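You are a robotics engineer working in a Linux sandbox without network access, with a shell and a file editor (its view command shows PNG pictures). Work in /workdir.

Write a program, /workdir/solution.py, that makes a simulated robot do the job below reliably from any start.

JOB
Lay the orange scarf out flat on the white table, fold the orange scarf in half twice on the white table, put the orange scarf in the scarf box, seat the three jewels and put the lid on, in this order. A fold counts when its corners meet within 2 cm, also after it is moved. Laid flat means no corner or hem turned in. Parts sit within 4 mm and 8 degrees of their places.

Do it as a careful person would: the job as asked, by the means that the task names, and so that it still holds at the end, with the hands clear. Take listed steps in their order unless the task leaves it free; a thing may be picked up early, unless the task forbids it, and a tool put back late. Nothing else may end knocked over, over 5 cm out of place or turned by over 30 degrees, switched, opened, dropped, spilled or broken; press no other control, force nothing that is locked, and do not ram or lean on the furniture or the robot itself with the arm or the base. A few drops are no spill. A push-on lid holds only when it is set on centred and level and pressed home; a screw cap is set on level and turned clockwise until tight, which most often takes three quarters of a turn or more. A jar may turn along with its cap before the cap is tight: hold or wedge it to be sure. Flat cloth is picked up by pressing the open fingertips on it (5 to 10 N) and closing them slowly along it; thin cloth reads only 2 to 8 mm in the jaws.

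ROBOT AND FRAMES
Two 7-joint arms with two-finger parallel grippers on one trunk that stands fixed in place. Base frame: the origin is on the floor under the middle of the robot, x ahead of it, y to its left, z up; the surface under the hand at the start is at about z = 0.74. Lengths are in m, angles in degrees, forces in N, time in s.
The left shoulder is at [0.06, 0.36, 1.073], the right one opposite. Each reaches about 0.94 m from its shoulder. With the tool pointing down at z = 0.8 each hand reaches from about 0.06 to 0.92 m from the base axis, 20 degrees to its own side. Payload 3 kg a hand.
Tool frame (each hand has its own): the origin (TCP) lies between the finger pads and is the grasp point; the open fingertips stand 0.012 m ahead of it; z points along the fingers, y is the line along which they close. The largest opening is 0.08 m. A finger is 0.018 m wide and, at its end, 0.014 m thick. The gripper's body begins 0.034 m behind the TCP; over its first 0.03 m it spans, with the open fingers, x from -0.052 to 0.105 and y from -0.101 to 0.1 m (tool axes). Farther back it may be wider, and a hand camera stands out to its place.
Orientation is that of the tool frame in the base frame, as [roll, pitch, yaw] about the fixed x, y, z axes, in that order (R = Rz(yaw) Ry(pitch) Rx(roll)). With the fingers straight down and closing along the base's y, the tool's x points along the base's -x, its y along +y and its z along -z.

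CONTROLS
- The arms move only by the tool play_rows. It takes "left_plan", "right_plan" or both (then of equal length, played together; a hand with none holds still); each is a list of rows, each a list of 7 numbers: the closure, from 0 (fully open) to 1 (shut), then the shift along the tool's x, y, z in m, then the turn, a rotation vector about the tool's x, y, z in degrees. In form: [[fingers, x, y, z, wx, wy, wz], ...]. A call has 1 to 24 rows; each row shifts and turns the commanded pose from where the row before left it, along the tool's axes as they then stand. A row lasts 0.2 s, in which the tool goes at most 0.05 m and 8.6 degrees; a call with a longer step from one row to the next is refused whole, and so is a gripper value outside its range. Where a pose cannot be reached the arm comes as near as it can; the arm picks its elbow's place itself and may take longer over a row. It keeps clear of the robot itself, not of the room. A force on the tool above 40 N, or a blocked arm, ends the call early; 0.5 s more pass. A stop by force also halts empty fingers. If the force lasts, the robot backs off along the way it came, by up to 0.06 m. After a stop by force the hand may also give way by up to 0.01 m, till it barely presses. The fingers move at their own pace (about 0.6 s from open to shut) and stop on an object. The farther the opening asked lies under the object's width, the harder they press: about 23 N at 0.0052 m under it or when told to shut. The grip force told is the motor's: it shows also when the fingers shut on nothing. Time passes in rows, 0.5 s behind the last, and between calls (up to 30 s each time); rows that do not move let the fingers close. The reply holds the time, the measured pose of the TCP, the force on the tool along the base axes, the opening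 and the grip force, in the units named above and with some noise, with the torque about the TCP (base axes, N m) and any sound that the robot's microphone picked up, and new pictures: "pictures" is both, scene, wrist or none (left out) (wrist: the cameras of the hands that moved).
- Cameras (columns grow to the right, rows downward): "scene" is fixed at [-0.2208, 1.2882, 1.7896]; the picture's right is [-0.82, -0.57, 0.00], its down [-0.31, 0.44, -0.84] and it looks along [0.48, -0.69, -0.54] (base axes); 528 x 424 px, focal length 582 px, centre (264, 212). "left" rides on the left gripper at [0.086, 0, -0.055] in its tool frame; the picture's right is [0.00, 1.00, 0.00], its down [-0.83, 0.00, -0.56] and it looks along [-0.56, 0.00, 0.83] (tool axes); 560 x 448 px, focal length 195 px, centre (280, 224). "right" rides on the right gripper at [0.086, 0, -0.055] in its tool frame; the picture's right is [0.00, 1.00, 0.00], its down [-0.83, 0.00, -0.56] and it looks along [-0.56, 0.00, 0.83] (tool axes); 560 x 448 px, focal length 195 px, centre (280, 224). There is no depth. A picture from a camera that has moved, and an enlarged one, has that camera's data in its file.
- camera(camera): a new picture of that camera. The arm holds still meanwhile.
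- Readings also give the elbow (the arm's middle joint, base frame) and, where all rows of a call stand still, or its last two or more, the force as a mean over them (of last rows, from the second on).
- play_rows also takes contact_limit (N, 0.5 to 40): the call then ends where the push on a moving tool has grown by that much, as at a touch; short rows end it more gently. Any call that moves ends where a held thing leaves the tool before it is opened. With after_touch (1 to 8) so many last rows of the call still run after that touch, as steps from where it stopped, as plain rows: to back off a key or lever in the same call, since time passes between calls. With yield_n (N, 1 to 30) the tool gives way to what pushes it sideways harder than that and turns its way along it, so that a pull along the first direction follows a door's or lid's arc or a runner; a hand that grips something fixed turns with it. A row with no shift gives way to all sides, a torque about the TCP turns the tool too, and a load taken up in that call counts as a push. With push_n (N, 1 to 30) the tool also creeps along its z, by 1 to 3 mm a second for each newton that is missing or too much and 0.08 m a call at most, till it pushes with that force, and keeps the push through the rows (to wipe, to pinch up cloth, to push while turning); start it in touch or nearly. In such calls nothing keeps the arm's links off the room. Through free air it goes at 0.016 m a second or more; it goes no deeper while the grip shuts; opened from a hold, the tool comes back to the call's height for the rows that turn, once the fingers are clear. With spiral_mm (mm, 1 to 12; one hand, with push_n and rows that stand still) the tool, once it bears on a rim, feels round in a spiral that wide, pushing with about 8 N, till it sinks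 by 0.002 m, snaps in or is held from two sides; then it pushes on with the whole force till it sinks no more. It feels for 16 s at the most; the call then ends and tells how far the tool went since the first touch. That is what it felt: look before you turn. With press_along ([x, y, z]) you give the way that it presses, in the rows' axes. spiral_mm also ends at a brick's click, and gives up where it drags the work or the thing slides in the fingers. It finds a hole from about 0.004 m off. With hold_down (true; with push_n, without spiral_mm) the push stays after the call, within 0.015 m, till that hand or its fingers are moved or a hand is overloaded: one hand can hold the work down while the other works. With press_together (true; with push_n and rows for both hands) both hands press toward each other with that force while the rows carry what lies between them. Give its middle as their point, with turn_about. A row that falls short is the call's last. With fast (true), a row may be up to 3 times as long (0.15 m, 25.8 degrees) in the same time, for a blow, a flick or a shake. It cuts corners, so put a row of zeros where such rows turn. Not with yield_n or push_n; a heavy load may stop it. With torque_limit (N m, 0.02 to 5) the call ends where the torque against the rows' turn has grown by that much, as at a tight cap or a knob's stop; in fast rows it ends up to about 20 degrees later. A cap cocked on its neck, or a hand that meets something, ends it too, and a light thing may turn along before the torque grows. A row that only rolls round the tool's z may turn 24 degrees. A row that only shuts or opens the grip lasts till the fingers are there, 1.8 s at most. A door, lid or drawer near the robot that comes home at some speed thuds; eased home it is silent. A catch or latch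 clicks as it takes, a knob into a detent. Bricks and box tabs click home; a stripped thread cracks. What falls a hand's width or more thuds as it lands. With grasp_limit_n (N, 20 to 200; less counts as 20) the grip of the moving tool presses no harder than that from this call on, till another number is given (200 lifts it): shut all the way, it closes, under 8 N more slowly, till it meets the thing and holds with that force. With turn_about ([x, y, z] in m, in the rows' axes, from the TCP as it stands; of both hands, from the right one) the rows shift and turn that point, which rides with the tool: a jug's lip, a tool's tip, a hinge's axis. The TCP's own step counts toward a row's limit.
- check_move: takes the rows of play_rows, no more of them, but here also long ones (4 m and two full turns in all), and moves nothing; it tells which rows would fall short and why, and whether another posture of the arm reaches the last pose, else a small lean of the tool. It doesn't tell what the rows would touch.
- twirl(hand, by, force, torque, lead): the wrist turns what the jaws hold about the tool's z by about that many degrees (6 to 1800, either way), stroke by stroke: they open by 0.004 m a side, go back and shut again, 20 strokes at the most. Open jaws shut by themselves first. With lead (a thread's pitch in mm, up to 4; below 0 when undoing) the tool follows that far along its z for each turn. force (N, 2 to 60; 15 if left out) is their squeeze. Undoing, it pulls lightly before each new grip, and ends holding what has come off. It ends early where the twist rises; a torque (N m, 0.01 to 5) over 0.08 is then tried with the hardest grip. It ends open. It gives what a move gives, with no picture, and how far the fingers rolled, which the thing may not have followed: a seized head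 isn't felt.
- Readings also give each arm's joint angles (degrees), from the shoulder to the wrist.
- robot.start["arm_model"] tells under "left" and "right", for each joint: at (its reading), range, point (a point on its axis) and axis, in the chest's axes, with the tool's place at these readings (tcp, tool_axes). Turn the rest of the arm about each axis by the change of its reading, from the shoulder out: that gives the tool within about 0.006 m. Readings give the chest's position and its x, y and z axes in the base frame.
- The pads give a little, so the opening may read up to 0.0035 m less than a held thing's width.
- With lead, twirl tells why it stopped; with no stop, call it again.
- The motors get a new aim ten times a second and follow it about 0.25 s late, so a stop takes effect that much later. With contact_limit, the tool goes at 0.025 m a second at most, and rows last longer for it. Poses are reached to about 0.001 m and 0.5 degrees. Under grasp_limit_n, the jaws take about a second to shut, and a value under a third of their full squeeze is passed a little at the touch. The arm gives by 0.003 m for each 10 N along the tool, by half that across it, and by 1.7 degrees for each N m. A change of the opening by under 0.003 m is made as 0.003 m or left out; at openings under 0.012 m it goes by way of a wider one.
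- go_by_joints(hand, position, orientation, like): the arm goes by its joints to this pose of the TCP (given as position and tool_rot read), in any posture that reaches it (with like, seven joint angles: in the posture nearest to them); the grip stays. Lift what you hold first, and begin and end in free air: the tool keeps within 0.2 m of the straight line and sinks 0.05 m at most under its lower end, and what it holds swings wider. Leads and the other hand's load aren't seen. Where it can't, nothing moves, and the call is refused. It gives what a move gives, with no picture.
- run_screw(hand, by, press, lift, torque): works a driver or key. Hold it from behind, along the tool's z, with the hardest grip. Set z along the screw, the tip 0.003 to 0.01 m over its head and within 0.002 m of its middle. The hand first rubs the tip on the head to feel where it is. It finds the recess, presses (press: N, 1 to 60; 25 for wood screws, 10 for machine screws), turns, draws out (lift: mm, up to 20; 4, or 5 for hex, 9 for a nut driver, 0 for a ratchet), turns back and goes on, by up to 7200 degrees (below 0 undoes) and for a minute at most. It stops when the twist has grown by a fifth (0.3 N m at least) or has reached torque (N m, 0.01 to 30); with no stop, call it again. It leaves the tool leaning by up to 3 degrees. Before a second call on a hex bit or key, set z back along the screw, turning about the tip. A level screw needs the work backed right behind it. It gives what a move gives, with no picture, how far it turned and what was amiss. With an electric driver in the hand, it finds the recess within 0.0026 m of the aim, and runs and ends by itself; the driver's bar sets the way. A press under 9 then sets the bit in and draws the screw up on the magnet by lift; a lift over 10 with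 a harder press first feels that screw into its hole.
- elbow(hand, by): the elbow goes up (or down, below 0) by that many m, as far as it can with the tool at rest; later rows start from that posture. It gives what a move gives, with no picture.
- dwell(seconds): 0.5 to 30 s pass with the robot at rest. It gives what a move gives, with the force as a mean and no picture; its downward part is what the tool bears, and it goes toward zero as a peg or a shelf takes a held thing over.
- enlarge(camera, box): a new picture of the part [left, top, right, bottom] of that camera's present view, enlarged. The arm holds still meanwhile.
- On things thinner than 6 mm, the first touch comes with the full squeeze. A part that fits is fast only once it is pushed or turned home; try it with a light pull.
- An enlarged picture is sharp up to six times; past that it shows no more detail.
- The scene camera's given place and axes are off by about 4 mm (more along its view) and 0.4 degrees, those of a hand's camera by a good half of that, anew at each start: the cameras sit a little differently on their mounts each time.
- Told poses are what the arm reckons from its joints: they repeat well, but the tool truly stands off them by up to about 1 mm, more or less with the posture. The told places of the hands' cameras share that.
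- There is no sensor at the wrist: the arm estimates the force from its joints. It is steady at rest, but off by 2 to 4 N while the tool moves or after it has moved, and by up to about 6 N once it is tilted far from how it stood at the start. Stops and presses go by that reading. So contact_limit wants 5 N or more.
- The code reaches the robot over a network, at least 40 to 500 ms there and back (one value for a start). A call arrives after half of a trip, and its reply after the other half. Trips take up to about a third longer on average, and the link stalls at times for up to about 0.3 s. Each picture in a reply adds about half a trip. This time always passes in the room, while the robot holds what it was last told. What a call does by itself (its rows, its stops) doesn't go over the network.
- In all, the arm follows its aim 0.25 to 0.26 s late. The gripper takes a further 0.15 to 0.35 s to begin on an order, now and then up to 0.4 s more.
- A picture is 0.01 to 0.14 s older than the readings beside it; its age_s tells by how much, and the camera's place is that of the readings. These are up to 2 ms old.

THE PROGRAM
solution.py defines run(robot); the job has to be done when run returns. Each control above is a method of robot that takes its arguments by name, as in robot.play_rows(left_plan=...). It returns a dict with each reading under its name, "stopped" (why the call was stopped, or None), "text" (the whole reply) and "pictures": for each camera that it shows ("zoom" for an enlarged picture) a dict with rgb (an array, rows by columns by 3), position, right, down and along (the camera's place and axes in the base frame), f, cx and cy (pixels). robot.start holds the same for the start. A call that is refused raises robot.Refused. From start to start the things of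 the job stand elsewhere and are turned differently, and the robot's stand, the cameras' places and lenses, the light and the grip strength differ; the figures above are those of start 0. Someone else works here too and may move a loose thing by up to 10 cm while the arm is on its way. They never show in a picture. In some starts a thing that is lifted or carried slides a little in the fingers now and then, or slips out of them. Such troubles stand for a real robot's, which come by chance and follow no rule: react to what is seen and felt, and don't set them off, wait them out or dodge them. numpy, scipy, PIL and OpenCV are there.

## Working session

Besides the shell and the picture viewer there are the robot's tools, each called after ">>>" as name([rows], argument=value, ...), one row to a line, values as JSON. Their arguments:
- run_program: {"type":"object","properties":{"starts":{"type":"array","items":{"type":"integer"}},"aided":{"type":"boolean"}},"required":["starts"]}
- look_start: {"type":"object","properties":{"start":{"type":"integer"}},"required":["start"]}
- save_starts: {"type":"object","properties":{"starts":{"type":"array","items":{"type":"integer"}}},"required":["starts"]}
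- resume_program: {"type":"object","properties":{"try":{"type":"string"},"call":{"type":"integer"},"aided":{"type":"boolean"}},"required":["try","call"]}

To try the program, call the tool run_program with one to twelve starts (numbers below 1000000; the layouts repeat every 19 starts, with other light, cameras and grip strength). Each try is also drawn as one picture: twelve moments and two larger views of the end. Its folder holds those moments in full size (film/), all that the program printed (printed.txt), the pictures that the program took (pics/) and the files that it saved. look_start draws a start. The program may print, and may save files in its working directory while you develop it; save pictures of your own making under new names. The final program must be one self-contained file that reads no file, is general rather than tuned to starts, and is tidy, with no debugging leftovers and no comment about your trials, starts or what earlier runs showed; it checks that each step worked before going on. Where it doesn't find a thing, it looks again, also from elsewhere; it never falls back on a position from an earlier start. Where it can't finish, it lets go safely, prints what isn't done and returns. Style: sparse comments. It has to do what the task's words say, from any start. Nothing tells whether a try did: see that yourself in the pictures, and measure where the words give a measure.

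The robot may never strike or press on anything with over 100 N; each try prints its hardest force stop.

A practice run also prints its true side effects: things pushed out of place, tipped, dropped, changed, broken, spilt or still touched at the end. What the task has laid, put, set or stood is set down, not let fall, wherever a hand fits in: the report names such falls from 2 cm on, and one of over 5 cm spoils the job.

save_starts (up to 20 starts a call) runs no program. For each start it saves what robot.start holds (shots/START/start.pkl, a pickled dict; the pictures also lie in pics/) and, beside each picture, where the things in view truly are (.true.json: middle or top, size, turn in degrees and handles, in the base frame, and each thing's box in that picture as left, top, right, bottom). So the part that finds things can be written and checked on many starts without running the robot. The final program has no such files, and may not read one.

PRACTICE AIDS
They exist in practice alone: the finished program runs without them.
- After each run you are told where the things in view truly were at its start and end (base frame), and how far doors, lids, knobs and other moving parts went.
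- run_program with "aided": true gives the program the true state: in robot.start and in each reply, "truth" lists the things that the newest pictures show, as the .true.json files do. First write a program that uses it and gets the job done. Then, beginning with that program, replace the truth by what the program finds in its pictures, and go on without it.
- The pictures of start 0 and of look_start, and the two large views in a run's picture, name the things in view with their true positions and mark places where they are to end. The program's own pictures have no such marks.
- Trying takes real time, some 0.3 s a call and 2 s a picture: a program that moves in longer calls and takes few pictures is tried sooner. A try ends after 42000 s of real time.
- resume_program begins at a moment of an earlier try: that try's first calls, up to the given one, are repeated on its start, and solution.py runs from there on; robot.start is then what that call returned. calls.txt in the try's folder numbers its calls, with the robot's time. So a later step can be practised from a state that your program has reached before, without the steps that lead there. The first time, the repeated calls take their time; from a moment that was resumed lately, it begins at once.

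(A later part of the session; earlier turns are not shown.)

```bash
cd /workdir && cat build.sh && wc -l src/* && cat src/a_base.py
```

```text
#!/bin/bash
cd /workdir
cat src/a_base.py src/dev.py src/b_rig.py src/c_table.py src/d_scarf.py $(ls src/e_*.py 2>/dev/null) > /tmp/full.py
if [ "$1" = final ]; then cat src/a_base.py src/b_rig.py src/c_table.py src/d_scarf.py $(ls src/e_*.py 2>/dev/null) | grep -v '#D$' > solution.py; else cp /tmp/full.py solution.py; fi
python3 -m py_compile solution.py && wc -l solution.py
  363 src/a_base.py
  117 src/b_rig.py
  292 src/c_table.py
  339 src/d_scarf.py
   29 src/dev.py
 1140 total
"""Lays the scarf flat, folds it twice, packs it with the three jewels and closes the box."""
import cv2
import numpy as np
from scipy import ndimage
from scipy.optimize import least_squares
from scipy.spatial import cKDTree
from scipy.spatial.transform import Rotation

HANDS = ('left', 'right')
SIDE = {'left': 1, 'right': -1}
OTHER = {'left': 'right', 'right': 'left'}
OPEN = 0.08
TIP = 0.012
CAMERA_OFFSET = 0.086
REACH = 0.79
WIDE = (105, 0, 455, 280)

TABLE = 0.74
TABLE_SIZE = (0.51, 1.28)
SCARF = 0.345
BOX_SIZE, BOX_TOP = np.array([0.222, 0.278]), TABLE + 0.046
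LID_SIZE, LID_TOP = np.array([0.231, 0.287]), TABLE + 0.020
INSERT_TOP = TABLE + 0.029
INSIDE = (0.0, -0.028)
POCKETS = {'ring': (-0.0667, 0.106), 'round brooch': (0.0, 0.106), 'square brooch': (0.0667, 0.106)}
WIDTH = {'ring': 0.029, 'round brooch': 0.040, 'square brooch': 0.028}
DEPTH = {'ring': 0.011, 'round brooch': 0.007, 'square brooch': 0.007}


class Trouble(Exception):
    """A step did not work out."""


# ---------------------------------------------------------------- geometry

def unit(v):
    return np.asarray(v, float) / np.linalg.norm(v)


def heading(v):
    return float(np.degrees(np.arctan2(v[1], v[0])))


def toward(yaw):
    return np.array([np.cos(np.radians(yaw)), np.sin(np.radians(yaw))])


def span(p, q):
    return np.linalg.norm(np.asarray(p)[..., :2] - np.asarray(q)[..., :2], axis=-1)


def nearest(angle, to, period=360):
    return to + (angle - to + period / 2) % period - period / 2


def raised(xy, z):
    xy = np.asarray(xy, float)
    return np.concatenate([xy, np.broadcast_to(z, xy.shape[:-1])[..., None]], -1)


def shoulder(hand):
    return np.array([0.06, 0.36 * SIDE[hand]])


def reaches(hand, xy):
    return span(xy, shoulder(hand)) < REACH


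def easy_yaw(hand, xy):
    """The yaw at which the wrist is in the middle of its range."""
    return heading(np.asarray(xy)[:2] - shoulder(hand)) - 45 * SIDE[hand]


class Frame:
    """A place and a turn on the table."""

    def __init__(self, xy, yaw=0.0):
        self.xy, self.yaw = np.array(xy[:2], float), float(yaw)
        self.axes = np.array([toward(yaw), toward(yaw + 90)])

    def at(self, a, b):
        return self.xy + np.stack(np.broadcast_arrays(a, b), -1) @ self.axes

    def local(self, points):
        return (np.asarray(points)[..., :2] - self.xy) @ self.axes.T

    def distance(self, points, size):
        beyond = np.abs(self.local(points)) - np.asarray(size) / 2
        return np.linalg.norm(np.maximum(beyond, 0), axis=-1) + np.minimum(beyond.max(-1), 0)

    def border(self, size):
        along, end = np.linspace(-0.5, 0.5, 25), np.full(25, 0.5)
        return self.at(np.r_[along, along, end, -end] * size[0], np.r_[end, -end, along, along] * size[1])

    def grid(self, size, step):
        a, b = (np.arange(-s / 2, s / 2, step) + step / 2 for s in size)
        return self.at(a[:, None], b[None, :])


def rectangle(points, yaw=None):
    """The smallest rectangle round the points: its first axis is the one nearest yaw, or the short one."""
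    centre, size, angle = cv2.minAreaRect((points * 1000).astype(np.float32))
    size = np.array(size) / 1000
    swap = size[0] > size[1] if yaw is None else abs(nearest(angle, yaw, 180) - yaw) > 45
    if swap:
        size, angle = size[::-1], angle + 90
    return Frame(np.array(centre) / 1000, nearest(angle, yaw or 0, 180)), size


# ---------------------------------------------------------------- vision

class View:
    """A picture with its camera, and with the table's colour made neutral."""

    def __init__(self, picture, white, mount):
        self.rgb = cv2.GaussianBlur((picture['rgb'] / white).astype(np.float32), (0, 0), 0.7)
        self.focal = picture['f']
        self.centre = np.array([picture['cx'], picture['cy']]) - 0.5
        self.told = (np.array(picture['position'], float),
                     np.array([picture['right'], picture['down'], picture['along']], float).T)
        self.set_mount(mount)

    def set_mount(self, mount):
        origin, axes = self.told
        self.origin = origin + axes @ mount[:3]
        self.axes = axes @ Rotation.from_rotvec(mount[3:]).as_matrix()

    def pixel(self, points):
        local = (points - self.origin) @ self.axes
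        return self.centre + self.focal * local[..., :2] / np.maximum(local[..., 2:], 1e-4)

    def ray(self, pixels):
        return raised((pixels - self.centre) / self.focal, 1.0) @ self.axes.T

    def on_level(self, pixels, z):
        ray = self.ray(pixels)
        return self.origin[:2] + ray[..., :2] * ((z - self.origin[2]) / ray[..., 2])[..., None]

    def sample(self, points):
        """The colours at a grid of points; black where they are out of view."""
        pixels = np.clip(self.pixel(points), -9, 9999).astype(np.float32)
        return cv2.remap(self.rgb, pixels[..., 0], pixels[..., 1], cv2.INTER_LINEAR)


def table_white(rgb):
    pixels = rgb[::4, ::4].reshape(-1, 3) + 1.0
    pale = pixels[(pixels.min(1) > 0.64 * pixels.max(1)) & (pixels.max(1) < 252)]
    white = np.median(pale[pale.sum(1) >= np.percentile(pale.sum(1), 50)], 0)
    return white / white[0]


class Colours:
    """Colour classes of a white-balanced picture."""

    def __init__(self, rgb):
        red, green, blue = np.moveaxis(rgb + 2.0, -1, 0)
        self.seen = rgb.sum(-1) > 0
        self.warmth = warmth = 1 - blue / red
        hue = (green - blue) / np.maximum(red - blue, 1)
        lit = red > 22
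        self.orange = lit & (warmth > 0.4) & (hue > 0.3) & (hue < 0.57)
        self.gold = lit & (warmth > 0.42) & (hue >= 0.59) & (hue < 0.9)
        self.red = lit & (warmth > 0.3) & (abs(hue) < 0.18)
        self.teal = (green > 1.4 * red) & (green > 45)
        self.purple = (green < 0.8 * red) & (blue - green > 0.3 * (red - green))
        self.warm = (warmth > 0.15) & (hue > 0.25) & (hue < 0.9)


def disc(radius):
    return cv2.getStructuringElement(cv2.MORPH_ELLIPSE, (2 * max(1, round(radius)) + 1,) * 2)


def morph(mask, operation, radius):
    return cv2.morphologyEx(mask.astype(np.uint8), operation, disc(radius)).astype(bool)


def blobs(mask, least):
    """The connected parts of a mask that have at least so many cells, the largest first."""
    labels, _ = ndimage.label(mask)
    sizes = np.bincount(labels.ravel())[1:]
    return [labels == i + 1 for i in np.argsort(-sizes) if sizes[i] >= least]


def convex(mask):
    hull = cv2.convexHull(cv2.findNonZero(mask.astype(np.uint8)))
    return cv2.fillConvexPoly(np.zeros(mask.shape, np.uint8), hull, 1).astype(bool)


def cloth_mask(rgb, step):
    colours = Colours(rgb)
    core = morph(colours.orange, cv2.MORPH_OPEN, 0.002 / step)
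    body = blobs(morph(core, cv2.MORPH_CLOSE, 0.009 / step), 4e-4 / step ** 2)
    if not body:
        return np.zeros_like(core)
    fringe = morph(body[0], cv2.MORPH_DILATE, 0.012 / step) & colours.warm
    jewel = morph(colours.gold & (colours.warmth > 0.5), cv2.MORPH_OPEN, 0.001 / step)
    mask = morph((body[0] & core) | (fringe & ~jewel), cv2.MORPH_OPEN, 0.001 / step)
    return ndimage.binary_fill_holes(blobs(mask, 1)[0])


def table_border(view, frame, width, depth):
    """How far along the frame's first axis the bright table top begins."""
    grid = frame.grid((depth, width), 0.002)
    rgb = view.sample(raised(grid, TABLE))
    light = np.log(rgb[..., 2] + 5)
    rise = np.where((rgb[4:, :, 0] > 0) & (rgb[:-4, :, 0] > 0), light[4:] - light[:-4], 0)
    profile = np.median(rise, 1)
    if profile.max() < 0.1:
        raise Trouble('the edge of the table was not seen')
    return frame.local(grid[np.argmax(profile) + 2, 0])[0]


def rim_pixels(view, frame, size, top, reach):
    """Pixels on the outline of a purple cuboid, with the side and the height of each."""
    found = []
    step = reach / 40
    inward = np.arange(reach, -reach, -step)
    for axis in (0, 1):
        for sign in (-1, 1):
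            wall_shows = sign * frame.local(view.origin)[axis] > size[axis] / 2
            z = TABLE if wall_shows else top
            across = sign * (size[axis] / 2 + inward)[None, :]
            along = np.linspace(-0.42, 0.42, 28)[:, None] * size[1 - axis]
            points = raised(frame.at(*((across, along) if axis == 0 else (along, across))), z)
            rgb = view.sample(points)
            colours = Colours(rgb)
            blur = int(2.5 * np.linalg.norm(points[14, 40] - view.origin) / view.focal / step) + 2
            for line, green, purple, seen in zip(points, rgb[..., 1], colours.purple, colours.seen):
                first = np.argmax(purple)
                if not blur < first < len(line) - blur or not seen[first - blur:first + blur + 1].all():
                    continue
                drop = np.maximum(-np.diff(green[first - blur:first + blur + 1]), 0) ** 2
                if green[first - blur] > 1.3 * green[first + blur]:
                    edge = first - blur + 0.5 + drop @ np.arange(len(drop)) / drop.sum()
                    found.append([*view.pixel(line[0] + edge * (line[1] - line[0])), z, axis, sign])
    return np.array(found).reshape(-1, 5)


def rim_errors(view, rim, frame, size):
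    axis = rim[:, 3].astype(int)
    local = frame.local(view.on_level(rim[:, :2], rim[:, 2]))
    return rim[:, 4] * local[np.arange(len(rim)), axis] - size[axis] / 2


def fit_cuboid(view, frame, size, top):
    """Refines the place of the box or the lid on its outline; None if the outline does not fit."""
    for reach in (0.04, 0.015, 0.008):
        rim = rim_pixels(view, frame, size, top, reach)
        if min((rim[:, 3] == axis).sum() for axis in (0, 1)) < 16:
            return None
        fit = least_squares(lambda v: rim_errors(view, rim, Frame(v, v[2]), size), [*frame.xy, frame.yaw],
                            loss='soft_l1', f_scale=0.002, x_scale=[1, 1, 400])
        frame = Frame(fit.x, fit.x[2])
    return frame if np.median(np.abs(fit.fun)) < 0.004 and len(rim) > 50 else None


def find_cuboids(view, area):
    """The box and the lid among the purple things on the table."""
    step, found = 0.003, {}
    grid = area.grid(TABLE_SIZE, step)
    purple = Colours(view.sample(raised(grid, TABLE + 0.03))).purple
    purple = sum(blobs(purple, 12), np.zeros_like(purple))
    for group in blobs(morph(purple, cv2.MORPH_DILATE, 0.03 / step), 0.02 / step ** 2):
        blob = group & purple
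        frame, size = rectangle(grid[blob])
        if np.abs(size - LID_SIZE).max() > 0.05:
            continue
        solid = blob.sum() * step ** 2 > 0.55 * size.prod()
        frame = fit_cuboid(view, frame, *((LID_SIZE, LID_TOP) if solid else (BOX_SIZE, BOX_TOP)))
        if frame:
            found['lid' if solid else 'box'] = frame
    return found


def turned_to_insert(view, box):
    """The box's frame with its second axis toward the insert."""
    def warmth(end):
        strip = Frame(box.at(0, end * 0.1), box.yaw).grid((0.16, 0.04), 0.003)
        colours = Colours(view.sample(raised(strip, INSERT_TOP)))
        return np.median(colours.warmth[~colours.purple])
    return box if warmth(1) > warmth(-1) else Frame(box.xy, box.yaw + 180)


def find_jewels(view, grid, step, floor=TABLE, allowed=True):
    """The jewels that show on a grid over the table, as the points that each covers."""
    colours = Colours(view.sample(raised(grid, floor + 0.016)))
    found = {}

    def take(name, mask, least, most):
        mask = mask & allowed
        for group in blobs(morph(mask, cv2.MORPH_DILATE, 0.004 / step), least / step ** 2):
            blob = convex(group & mask)
            if least < blob.sum() * step ** 2 < most and (group & mask).sum() > 0.2 * blob.sum():
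                found[name] = grid[blob]
                return

    red = morph(colours.red, cv2.MORPH_OPEN, 0.002 / step)
    cloth = morph(colours.orange, cv2.MORPH_OPEN, 0.004 / step)
    take('round brooch', morph(colours.teal, cv2.MORPH_OPEN, 0.002 / step), 3e-4, 16e-4)
    take('square brooch', red, 2e-4, 9e-4)
    take('ring', colours.gold & ~morph(red, cv2.MORPH_DILATE, 0.016 / step) & ~morph(cloth, cv2.MORPH_CLOSE, 0.008 / step),
         3.5e-4, 16e-4)
    return found


def hanging_outline(view, hold):
    """How far the hanging scarf spreads to the picture's two sides, at each depth under the hold."""
    step = 0.0015
    ahead = unit(hold[:2] - view.origin[:2])
    left = np.array([-ahead[1], ahead[0]])
    depths, offsets = np.arange(0.13, 0.53, step), np.arange(-0.16, 0.16, step)
    points = raised(hold[:2] + offsets[None, :, None] * left + 0 * depths[:, None, None], hold[2] - depths[:, None])
    rgb = view.sample(points)
    colours = Colours(rgb)
    upper = (depths[:, None] < 0.22) & (np.abs(offsets) < 0.04) & colours.orange
    if upper.sum() < 200:
        raise Trouble('the hanging scarf was not seen')
    bright = rgb[..., 0] > 0.42 * np.percentile(rgb[upper][:, 0], 75)
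    mask = morph(morph(colours.orange & bright, cv2.MORPH_OPEN, 1), cv2.MORPH_CLOSE, 0.008 / step)
    mask = max(blobs(mask, 1), key=lambda blob: (blob & upper).sum())
    mask |= morph(mask, cv2.MORPH_DILATE, 0.003 / step) & bright & colours.warm & (colours.warmth > 0.25)
    spread = {sign: np.where(mask, sign * offsets, -1).max(1) for sign in (1, -1)}
    row = np.flatnonzero(mask.any(1))[-1]
    return depths, spread, points[row][mask[row]].mean(0)


def shoulders(depths, spread):
    """Steps in the outline of the hanging scarf, as (side, depth, distance from the axis, size of the step)."""
    found = []
    for sign, width in spread.items():
        below = np.array([width[i + 6:i + 20].max(initial=-1) for i in range(len(width))])
        size = np.where((depths > 0.22) & (depths < 0.36) & (below > -1), width - below, 0)
        size = size + 1e-7 * np.arange(len(size))
        for i in np.flatnonzero((size > 0.006) & (size == ndimage.maximum_filter1d(size, 21))):
            top = i - np.argmax(width[i::-1][:6])
            found.append((sign, depths[top], width[top], size[i]))
    return found


def sharpness(points, tip, radius):
    """The share of a disc round the tip that the cloth covers: a quarter at a flat corner."""
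    return (span(points, tip) < radius).sum() * 1e-6 / (np.pi * radius ** 2)


class Sheet:
    """The scarf from above: its points a millimetre apart, the rectangle round them and their corners."""

    def __init__(self, points):
        self.points = points
        self.frame, self.size = rectangle(points, 0)
        self.area = len(points) * 1e-6
        local = self.frame.local(points)
        self.corner, self.missing = {}, {}
        for key in ((-1, 1), (-1, -1), (1, 1), (1, -1)):
            self.corner[key] = points[np.argmax(local @ key)]
            self.missing[key] = span(self.corner[key], self.frame.at(*(key * self.size / 2)))

    def square_at(self, key):
        return all(0.2 < sharpness(self.points, self.corner[key], radius) < 0.32 for radius in (0.04, 0.08))

    def matches(self, size, slack, corner_slack):
        return (np.abs(self.size - size).max() < slack and max(self.missing.values()) < corner_slack
                and self.area > 0.9 * self.size.prod())
```

```bash
cd /workdir && cat src/dev.py src/b_rig.py src/c_table.py
```

```text
import os, pickle, sys  #D
class Dev:  #D
    def __init__(s):  #D
        s.truth, s.t, s.pics, s.cap = {}, 0, [], 420  #D
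        try: s.start = int(os.getcwd().split('start')[-1])  #D
        except ValueError: s.start = 0  #D
        s.var = s.start // 19  #D
    def log(s, *a):  #D
        f = lambda v: np.round(v, 4).tolist() if isinstance(v, (np.ndarray, float, np.floating)) else v  #D
        print(f'{s.t:6.1f}', *map(f, a), file=open('log.txt', 'a'))  #D
    def reply(s, r):  #D
        s.t = r.get('clock', s.t); s.last = r  #D
        if s.t > s.cap: s.cap = 1e9; raise Trouble('dev time cap')  #D
        if r.get('truth'): s.truth = {**s.truth, **{t['name']: t for t in r['truth']}}  #D
        ex = [x[:170] for x in r.get('text', '').split('\n') if not x.startswith(('left_', 'right_', 'chest', 'clock'))]  #D
        if ex and s.t and 'zoom' not in r.get('pictures', {}): s.log('   TEXT', ex)  #D
    def picture(s, r, hand, rig):  #D
        s.reply(r)  #D
        s.pics.append(dict(pic=r['pictures']['zoom'], tag=sys._getframe(2).f_code.co_name, hand=hand, t=s.t, truth=s.truth, pose=dict(rig.pose), mount=rig.mount[hand], white=rig.white.get(hand)))  #D
        pickle.dump(s.pics[-1], open('log.pkl', 'ab'))  #D
    def cloth(s, tag, *a):  #D
        t = s.truth.get('orange scarf', {})  #D
        s.log(tag, *a, str(t.get('own_corners')).replace(' ', '').replace('0.', '.'), t.get('lies_open'))  #D
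    def true(s, name):  #D
        t = s.truth.get({'ring': 'scarf ring', 'box': 'scarf box', 'lid': 'scarf box lid'}.get(name, name), {})  #D
        return t.get('centre'), t.get('yaw'), t.get('tilt')  #D
D = Dev()  #D


# ---------------------------------------------------------------- arms

def tool_axes(pose):
    return Rotation.from_euler('ZXY', [pose[3], pose[5], 180 - pose[4]], degrees=True).as_matrix()


class Rig:
    """Moves the hands and takes pictures.

    A pose is x, y, z, yaw, lean, roll and the gap of the jaws. With the three angles at zero the
    fingers point down and the camera is on the robot's side; lean tips the hand over its camera.
    """

    KEYS = ('x', 'y', 'z', 'yaw', 'lean', 'roll', 'gap')

    def __init__(self, robot):
        self.robot = robot
        self.pose, self.axes, self.width, self.white = {}, {}, {}, {}
        self.mount = {hand: np.zeros(6) for hand in HANDS}
        self.read(robot.start)
        if not self.pose: self.read(robot.dwell(seconds=0.5))  #D
        self.gap = dict(self.width)
        self.gap = {h: 0 if w < 0.01 else w for h, w in self.width.items()}  #D

    def read(self, reply):
        D.reply(reply)  #D
        for hand in HANDS:
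            if hand + '_position' not in reply: continue  #D
            position = np.array(reply[hand + '_position'], float)
            turn = Rotation.from_euler('xyz', reply[hand + '_tool_rot'], degrees=True)
            yaw, roll, pitch = turn.as_euler('ZXY', degrees=True)
            before = self.pose[hand][3] if hand in self.pose else easy_yaw(hand, position)
            self.pose[hand] = np.array([*position, nearest(yaw, before), 180 - pitch % 360, roll])
            self.axes[hand] = turn.as_matrix()
            self.width[hand] = reply[hand + '_grip_width']
        return reply

    def plan(self, legs):
        hands = [hand for hand in HANDS if any(hand in leg for leg in legs)]
        now = {hand: np.append(self.pose[hand], self.gap[hand]) for hand in hands}
        axes = dict(self.axes)
        rows, poses = {hand: [] for hand in hands}, {hand: [] for hand in hands}
        for leg in legs:
            change, count = {}, leg.get('rows', 1)
            for hand in hands:
                goal = now[hand].copy()
                for key, value in leg.get(hand, {}).items():
                    goal[slice(2) if key == 'xy' else self.KEYS.index(key)] = value
                change[hand] = move = goal - now[hand]
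                count = max(count, np.linalg.norm(move[:3]) / leg.get('step', 0.048),
                            np.hypot(abs(move[3]) + abs(move[5]), move[4]) / 8.3)
            count = int(np.ceil(count - 1e-6))
            for hand in hands:
                for _ in range(count):
                    now[hand] = now[hand] + change[hand] / count
                    turned = tool_axes(now[hand])
                    shift = axes[hand].T @ change[hand][:3] / count
                    turn = Rotation.from_matrix(axes[hand].T @ turned).as_rotvec(degrees=True)
                    rows[hand].append([float(v) for v in (np.clip(1 - now[hand][6] / OPEN, 0, 1), *shift, *turn)])
                    poses[hand].append(now[hand])
                    axes[hand] = turned
        return rows, poses

    def play(self, *legs, **options):
        """Plays legs of the form {hand: {key: value}, 'step': m a row, 'rows': at least so many}.

        With options a stop is an outcome and is returned; without, a stop or a missed pose is a Trouble.
        """
        rows, poses = self.plan(legs)
        total = len(next(iter(rows.values())))
        for first in range(0, total, 24):
            last = min(first + 24, total) - 1
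            reply = self.read(self.robot.play_rows(**{f'{hand}_plan': rows[hand][first:last + 1] for hand in rows}, **options))
            for hand in rows:
                self.gap[hand] = max(poses[hand][last][6], 0.0)
            if reply['stopped'] and options:
                return reply['stopped']
            if reply['stopped']:
                raise Trouble(reply['stopped'])
            for hand in rows:
                error = np.abs(self.pose[hand] - poses[hand][last][:6])
                if 'push_n' not in options and (error[:3].max() > 0.012 or error[3:].max() > 5):
                    raise Trouble(f'the {hand} hand did not reach its pose')
        return None

    def go(self, hand, **target):
        self.play({hand: target})

    def travel(self, hand, xy, z, yaw, cruise=0.88, **more):
        """Takes a hand over the things on the table to a pose."""
        legs = [{hand: dict(z=cruise)}] if self.pose[hand][2] < cruise - 0.005 else []
        legs.append({hand: {'xy': xy, 'z': max(z, cruise), 'yaw': yaw, 'lean': 0, 'roll': 0, **more}})
        self.play(*legs, *([{hand: dict(z=z)}] if z < cruise else []))

    def park(self, *hands):
        goal = {hand: dict(xy=(0.36, 0.6 * SIDE[hand]), z=1.05, yaw=0, lean=0, roll=0, gap=OPEN) for hand in hands
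                if span(self.pose[hand], (0.36, 0.6 * SIDE[hand])) > 0.02}
        low = {hand: dict(z=0.9) for hand in goal if self.pose[hand][2] < 0.87}
        if goal:
            self.play(*([low] if low else []), goal)

    def look(self, hand, box=WIDE, around=None, radius=0.0):
        """An enlarged picture of a part of the hand camera's view, or of a ball round a point."""
        if around is not None:
            local = self.axes[hand].T @ (around - self.pose[hand][:3]) - (CAMERA_OFFSET, 0, -0.055)
            right, down, along = local[1], local @ (-0.83, 0, -0.56), local @ (-0.56, 0, 0.83)
            half = np.clip(230 * radius / along, 40, 224) * np.array([1.25, 1.0])
            middle = np.clip(np.array([280, 224]) + 195 * np.array([right, down]) / along, half, (560, 448) - half)
            box = (*(middle - half), *(middle + half))
        picture = self.robot.enlarge(camera=hand, box=[int(v) for v in box])
        D.picture(picture, hand, self)  #D
        picture = picture['pictures']['zoom']
        if hand not in self.white:
            self.white[hand] = table_white(picture['rgb'])
        return View(picture, self.white[hand], self.mount[hand])


# ---------------------------------------------------------------- the table and the rigid things

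class Bench:
    """Keeps track of what is on the table, and moves the jewels and the lid."""

    def __init__(self, rig):
        self.rig = rig
        self.table = self.edge = self.box = self.lid = self.work = None
        self.work_size = np.array([0.44, 0.43])
        self.jewels, self.seated = {}, []
        self.cloth = np.zeros((0, 2))
        self.held = {}

    def survey(self, hands=HANDS):
        """Looks over the table with the free hands, again from other places if the box or the lid is not seen."""
        rig = self.rig
        for x, y, z in ((0.54, 0.4, 1.18), (0.5, 0.33, 1.25), (0.58, 0.47, 1.2)):
            rig.play({hand: dict(z=max(rig.pose[hand][2], 0.9)) for hand in hands},
                     {hand: dict(xy=(x, y * SIDE[hand]), z=z, yaw=0, lean=0, roll=0, gap=OPEN) for hand in hands})
            views = [rig.look(hand) for hand in hands]
            if self.table is None:
                self.edge = 0.42 + table_border(views[0], Frame((0.42, y)), 0.25, 0.2)
                end = -0.6 + table_border(views[1], Frame((self.edge + 0.25, -0.6), 90), 0.25, 0.36)
                self.table = Frame((self.edge + TABLE_SIZE[0] / 2, end + 0.008 + TABLE_SIZE[1] / 2))
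            rig.play({hands[0]: dict(y=0.0), **{hand: dict(xy=(0.36, -0.6), z=1.05) for hand in hands[1:]}})
            views.insert(0, rig.look(hands[0]))
            found = {}
            for view in views:
                found.update({name: (frame, view) for name, frame in find_cuboids(view, self.table).items()})
            if 'box' in found and self.box:
                self.box = Frame(found['box'][0].xy, nearest(found['box'][0].yaw, self.box.yaw, 180))
            elif 'box' in found:
                self.box = turned_to_insert(*found['box'][::-1])
            if 'lid' in found:
                self.lid = found['lid'][0]
            if all(name in found or hand not in hands for name, hand in (('box', 'left'), ('lid', 'right'))):
                break
        else:
            raise Trouble('the box or the lid was not found')
        self.note_small_things(views)
        D.log('survey', self.edge, self.table.xy, D.truth.get('white table', {}).get('top'), 'box', self.box.xy, self.box.yaw, D.true('box'), 'lid', self.lid.xy, self.lid.yaw, D.true('lid'), {n: p.round(3).tolist() for n, p in self.jewels.items()})  #D

    def note_small_things(self, views):
        step = 0.0015
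        grid = self.table.grid(TABLE_SIZE, step)
        allowed = (self.box.distance(grid, BOX_SIZE) > 0.005) & (self.lid.distance(grid, LID_SIZE) > 0.012)
        sightings, cloth = [], np.zeros(grid.shape[:2], bool)
        for view in views:
            for name, points in find_jewels(view, grid, step, allowed=allowed).items():
                sightings.append((-abs(points[:, 1].mean() - view.origin[1]), name, points.mean(0)))
            cloth |= cloth_mask(view.sample(raised(grid, TABLE + 0.005)), step)
        self.jewels = {name: xy for name, xy in self.jewels.items() if min(abs(xy[1] - view.origin[1]) for view in views) > 0.3}
        self.jewels.update({name: xy for _, name, xy in sorted(sightings, key=lambda s: s[0]) if name not in self.seated})
        self.cloth = grid[::4, ::4][cloth[::4, ::4]]

    def room(self, points, but=None):
        """The distance from points on the table to the nearest thing."""
        gaps = [self.box.distance(points, BOX_SIZE)]
        gaps += [span(points, xy) - WIDTH[name] * 0.6 for name, xy in self.jewels.items() if name != but]
        if but != 'lid':
            gaps.append(self.lid.distance(points, LID_SIZE))
        if len(self.cloth) and but != 'scarf':
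            gaps.append(cKDTree(self.cloth).query(points)[0])
        return np.min(gaps, 0)

    def finger_room(self, xy, yaw, gap, but):
        tips = Frame(xy, yaw).at(np.array([-0.01, 0.01])[:, None], np.array([-0.016, 0, 0, 0.016]) + gap / 2 * np.array([-1, -1, 1, 1]))
        return self.room(tips, but).min()

    def choose_work_area(self):
        """The strip of the table on which the scarf is handled: beside the box, as central as may be."""
        outline = self.box.border(BOX_SIZE)
        limit = outline[outline[:, 0] < self.edge + self.work_size[0], 1].min(initial=1) - self.work_size[1] / 2
        lid_limit = self.lid.border(LID_SIZE)[:, 1].max() + self.work_size[1] / 2
        self.work = Frame((self.edge + self.work_size[0] / 2, min(limit - 0.002, np.clip(lid_limit + 0.002, 0.0, 0.07))))
        D.log('work', self.work.xy)  #D

    def in_the_way(self):
        names = [name for name, xy in self.jewels.items() if self.work.distance(xy, self.work_size) < 0.025]
        return ['lid'] * bool(self.work.distance(self.lid.border(LID_SIZE), self.work_size).min() < -0.008) + names

    def free_spot(self, name, wish, hands, keep_out=False):
        """The free place nearest the wished one, within the reach of these hands."""
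        spots = self.table.grid(TABLE_SIZE, 0.015).reshape(-1, 2)
        spots = spots[np.all([reaches(hand, spots) for hand in hands], 0)]
        if name == 'lid':
            shapes = [(yaw, Frame((0, 0), yaw).grid(LID_SIZE + 0.02, 0.025).reshape(-1, 2)) for yaw in (self.lid.yaw, 0, 90)]
        else:
            shapes = [(0, 0.055 * np.array([toward(yaw) for yaw in range(0, 360, 30)]))]
        options = []
        for yaw, shape in shapes:
            points = spots[:, None] + shape
            fits = (self.table.distance(points, TABLE_SIZE) < -0.003) & (self.room(points, name) > 0.018)
            if keep_out:
                fits &= self.work.distance(points, self.work_size) > 0.005
            options += [Frame(xy, yaw) for xy in spots[fits.all(1)]]
        if not options:
            raise Trouble(f'there is no free place for the {name}')
        return min(options, key=lambda frame: span(frame.xy, wish))

    def grip_yaw(self, hand, name, xy, turn=None):
        """The yaw that leaves the fingers the most room round a jewel, and that room."""
        easy = easy_yaw(hand, xy) + 30 * SIDE[hand]
        yaws = easy + np.arange(-90, 90, 15) if turn is None else nearest(turn, easy, 90) + np.array([-90, 0, 90])
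        rooms = [self.finger_room(xy, yaw, WIDTH[name] + 0.016, name) for yaw in yaws]
        return max(zip(yaws, rooms), key=lambda option: min(option[1], 0.015) - 2e-5 * abs(option[0] - easy))

    def close_look(self, hand, name, xy, yaw, floor=TABLE):
        """A jewel's middle and turn, seen from straight above; None if it is not there."""
        post = xy + CAMERA_OFFSET * toward(yaw)
        self.rig.travel(hand, post if reaches(hand, post) else xy, floor + 0.125, yaw, gap=WIDTH[name] + 0.016)
        view = self.rig.look(hand, around=raised(xy, floor), radius=0.045)
        points = find_jewels(view, Frame(xy).grid((0.09, 0.09), 0.0004), 0.0004, floor).get(name)
        D.log('close', name, None if points is None else points.mean(0), None if points is None else rectangle(points, 0)[0].yaw, D.true(name))  #D
        return None if points is None else Frame(points.mean(0), rectangle(points, 0)[0].yaw)

    def take_jewel(self, hand, name):
        rig = self.rig
        rig.park(OTHER[hand]) if OTHER[hand] not in self.held else None
        for _ in range(3):
            xy = self.jewels[name]
            jewel = self.close_look(hand, name, xy, self.grip_yaw(hand, name, xy)[0])
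            if jewel is None:
                raise Trouble(f'the {name} is not where it was')
            self.jewels[name] = jewel.xy
            if span(jewel.xy, xy) < 0.015:
                break
        yaw = self.grip_yaw(hand, name, jewel.xy, jewel.yaw if name == 'square brooch' else None)[0]
        height = TIP + DEPTH[name] + 0.001
        rig.play({hand: dict(xy=jewel.xy, yaw=yaw, z=TABLE + 0.075)})
        view = rig.look(hand, around=raised(jewel.xy, TABLE + 0.01), radius=0.035)
        points = find_jewels(view, jewel.grid((0.08, 0.08), 0.0005), 0.0005).get(name)
        if points is None or span(points.mean(0), jewel.xy) > 0.008:
            raise Trouble(f'the {name} has moved')
        rig.play({hand: dict(xy=jewel.xy, z=TABLE + height + 0.012), 'step': 0.025}, {hand: dict(z=TABLE + height), 'step': 0.006})
        self.grip(hand, name, WIDTH[name], height)
        del self.jewels[name]

    def grip(self, hand, name, width, height):
        rig = self.rig
        rig.play({hand: dict(gap=0)}, {'rows': 1})
        D.log('grip', name, rig.width[hand], rig.pose[hand], D.true(name))  #D
        if not -0.006 < rig.width[hand] - width < 0.003:
            rig.play({hand: dict(gap=width + 0.02)}, {hand: dict(z=0.88)})
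            raise Trouble(f'the {name} was missed')
        self.held[hand] = (name, width, height)
        rig.play({hand: dict(z=TABLE + height + 0.012), 'step': 0.006}, {hand: dict(z=TABLE + height + 0.065), 'step': 0.03})

    def lower(self, hand, z, margin=0.012):
        """Lowers what a hand holds till it touches, to z at the lowest."""
        self.rig.play({hand: dict(z=z + margin), 'step': 0.025}, {'rows': 1})
        self.rig.play({hand: dict(z=z), 'step': 0.002}, contact_limit=6)

    def release(self, hand):
        _, width, _ = self.held.pop(hand)
        self.rig.play({hand: dict(gap=width + 0.008)}, {'rows': 2}, {hand: dict(z=self.rig.pose[hand][2] + 0.03), 'step': 0.015},
                      {hand: dict(z=0.88)})

    def set_down(self, hand, spot):
        name, _, height = self.held[hand]
        yaw = self.rig.pose[hand][3]
        if name == 'lid':
            yaw = nearest(spot.yaw + self.lid_in_hand, easy_yaw(hand, spot.xy), 180)
        else:
            yaw = nearest(yaw, easy_yaw(hand, spot.xy), 90)
        self.rig.travel(hand, spot.xy, TABLE + height + 0.065, yaw, cruise=TABLE + height + 0.065)
        self.lower(hand, TABLE + height - 0.002)
        self.release(hand)
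        if name == 'lid':
            self.lid = spot
        else:
            self.jewels[name] = spot.xy
        D.log('set down', name, spot.xy)  #D

    def measure(self, hand, frame, size, top, yaw, z=1.0):
        """The place of the box or the lid, seen from above it."""
        self.rig.travel(hand, frame.xy, z, yaw)
        view = self.rig.look(hand)
        frame = fit_cuboid(view, frame, size, top)
        if frame is None:
            raise Trouble('the box or the lid is not where it was')
        return frame, view

    def take_lid(self, hand):
        rig = self.rig
        rig.park(OTHER[hand]) if OTHER[hand] not in self.held else None
        yaw = nearest(self.lid.yaw, easy_yaw(hand, self.lid.xy), 180)
        self.lid, _ = self.measure(hand, self.lid, LID_SIZE, LID_TOP, yaw)
        yaw = nearest(self.lid.yaw, yaw, 180)
        D.log('lid', self.lid.xy, self.lid.yaw, D.true('lid'))  #D
        height = LID_TOP - TABLE + TIP + 0.005
        rig.play({hand: dict(xy=self.lid.xy, yaw=yaw, z=TABLE + height + 0.04, gap=0.045)})
        rig.play({hand: dict(xy=self.lid.xy, yaw=yaw, z=TABLE + height), 'step': 0.013})
        self.lid_in_hand = 0.0
        self.grip(hand, 'lid', 0.02, height)
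        rig.look(hand, (0, 0, 560, 448)); D.log('lid up', rig.pose[hand], D.true('lid'))  #D

    def move(self, hand, name, spot):
        if name == 'lid':
            self.take_lid(hand)
        else:
            self.take_jewel(hand, name)
        self.set_down(hand, spot)

    def clear_with_left(self):
        """Takes the jewels that lie free in the work area to beside the box."""
        for name in self.in_the_way():
            if name != 'lid' and reaches('left', self.jewels[name]) and self.grip_yaw('left', name, self.jewels[name])[1] > 0.008:
                self.move('left', name, self.free_spot(name, (self.edge, self.box.xy[1] + 0.1), ['left'], True))

    def clear_with_right(self):
        """Takes the lid and the other jewels out of the work area while the scarf is held aside."""
        if len(self.jewels) < len(WIDTH) or self.in_the_way():
            self.survey(['right'])
            self.cloth = self.cloth[:0]
            for name in self.in_the_way():
                wish = self.lid.xy if name == 'lid' else (self.edge, self.work.xy[1] - 0.3)
                self.move('right', name, self.free_spot(name, wish, ['right'], True))

    def calibrate(self):
        """Finds how the left camera sits on its mount, from views of the box's outline."""
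        self.rig.park('right')
        middle = nearest(self.box.yaw, easy_yaw('left', self.box.xy), 90)
        views = []
        for turn, z in ((90, 1.0), (0, 1.12), (-90, 1.0), (0, 1.0)):
            self.box, view = self.measure('left', self.box, BOX_SIZE, BOX_TOP, middle + turn, z)
            views.append((view, rim_pixels(view, self.box, BOX_SIZE, BOX_TOP, 0.008)))
        doubt = np.array([0.003] * 3 + [0.006] * 3 + [0.0005] * 2)

        def errors(v):
            parts = [v[:8] / doubt * 0.0005]
            for view, rim in views:
                view.set_mount(v[:6])
                parts.append(rim_errors(view, rim, Frame(v[8:10], v[10]), BOX_SIZE + v[6:8]))
            return np.concatenate(parts)

        fit = least_squares(errors, [0] * 8 + [*self.box.xy, self.box.yaw], loss='soft_l1', f_scale=0.0005,
                            x_scale=[*doubt, 0.003, 0.003, 0.5])
        D.log('calib', fit.x * 1000, np.std(fit.fun) * 1000, D.true('box'))  #D
        if np.median(np.abs(fit.fun)) > 0.0008:
            raise Trouble('the box moved while it was measured')
        self.rig.mount['left'] = fit.x[:6]
        self.box = Frame(fit.x[8:10], fit.x[10])

    def bring_to_left(self, name):
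        xy = self.lid.xy if name == 'lid' else self.jewels[name]
        if span(xy, shoulder('left')) > REACH - 0.05:
            self.move('right', name, self.free_spot(name, (self.edge + 0.15, 0.0), HANDS))

    def seat(self, name):
        rig = self.rig
        self.bring_to_left(name)
        self.take_jewel('left', name)
        height = self.held['left'][2]
        yaw = nearest(self.box.yaw + 90, easy_yaw('left', self.box.xy), 180)
        self.box, _ = self.measure('left', self.box, BOX_SIZE, BOX_TOP, yaw, 0.98)
        pocket, yaw = self.box.at(*POCKETS[name]), nearest(self.box.yaw + 90, yaw, 180)
        rig.play({'left': dict(xy=pocket, yaw=yaw, z=BOX_TOP + height + 0.02)})
        rig.look('left', around=raised(pocket, INSERT_TOP + 0.02), radius=0.05)  #D
        rig.play({'left': dict(xy=pocket, yaw=yaw, z=INSERT_TOP + height + 0.006), 'step': 0.015}, {'rows': 1})
        rig.play({'left': dict(xy=pocket, z=INSERT_TOP + height - DEPTH[name] - 0.004), 'step': 0.002}, contact_limit=6)
        sunk = INSERT_TOP + height - rig.pose['left'][2]
        rig.look('left', around=raised(pocket, INSERT_TOP), radius=0.04); D.log('seat', name, pocket, rig.pose['left'], sunk, D.true(name), D.true('box'))  #D
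        if sunk < 0.004:
            rig.play({'left': {}, 'rows': 3}, push_n=8, spiral_mm=3)
            sunk = INSERT_TOP + height - rig.pose['left'][2]
            rig.look('left', around=raised(pocket, INSERT_TOP), radius=0.04); D.log('spiral', name, rig.pose['left'], sunk, D.true(name), D.true('box'))  #D
        self.release('left')
        jewel = self.close_look('left', name, pocket, yaw, INSERT_TOP - DEPTH[name])
        self.seated.append(name)

    def close_box(self):
        rig = self.rig
        self.bring_to_left('lid')
        rig.park('right')
        yaw = nearest(self.box.yaw, easy_yaw('left', self.box.xy), 180)
        self.box, _ = self.measure('left', self.box, BOX_SIZE, BOX_TOP, yaw)
        self.take_lid('left')
        height = self.held['left'][2]
        yaw = nearest(self.box.yaw, yaw, 180)
        rig.travel('left', self.box.xy, BOX_TOP + height + 0.02, yaw, cruise=BOX_TOP + height + 0.02)
        rig.look('left', (0, 0, 560, 448)); D.log('over', rig.pose['left'], D.true('lid'), D.true('box'))  #D
        rig.play({'left': dict(xy=self.box.xy, yaw=yaw, z=BOX_TOP + height + 0.005), 'step': 0.008}, {'rows': 1})
        rig.play({'left': dict(xy=self.box.xy, yaw=yaw, z=BOX_TOP + height - 0.022), 'step': 0.002}, contact_limit=6)
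        rig.look('left', (0, 0, 560, 448)); D.log('touch', rig.pose['left'], BOX_TOP + height - rig.pose['left'][2], D.true('lid'), D.true('box'))  #D
        for push in (12, 28):  #D
            rig.play({'left': {}, 'rows': 10}, push_n=push)  #D
            rig.look('left', (0, 0, 560, 448)); D.log('pushed', rig.pose['left'], BOX_TOP + height - rig.pose['left'][2], D.true('lid'), D.true('box'))  #D
        self.release('left')
        rig.go('left', z=1.0); rig.look('left'); D.log('end', D.true('lid'), D.true('box'))  #D
```

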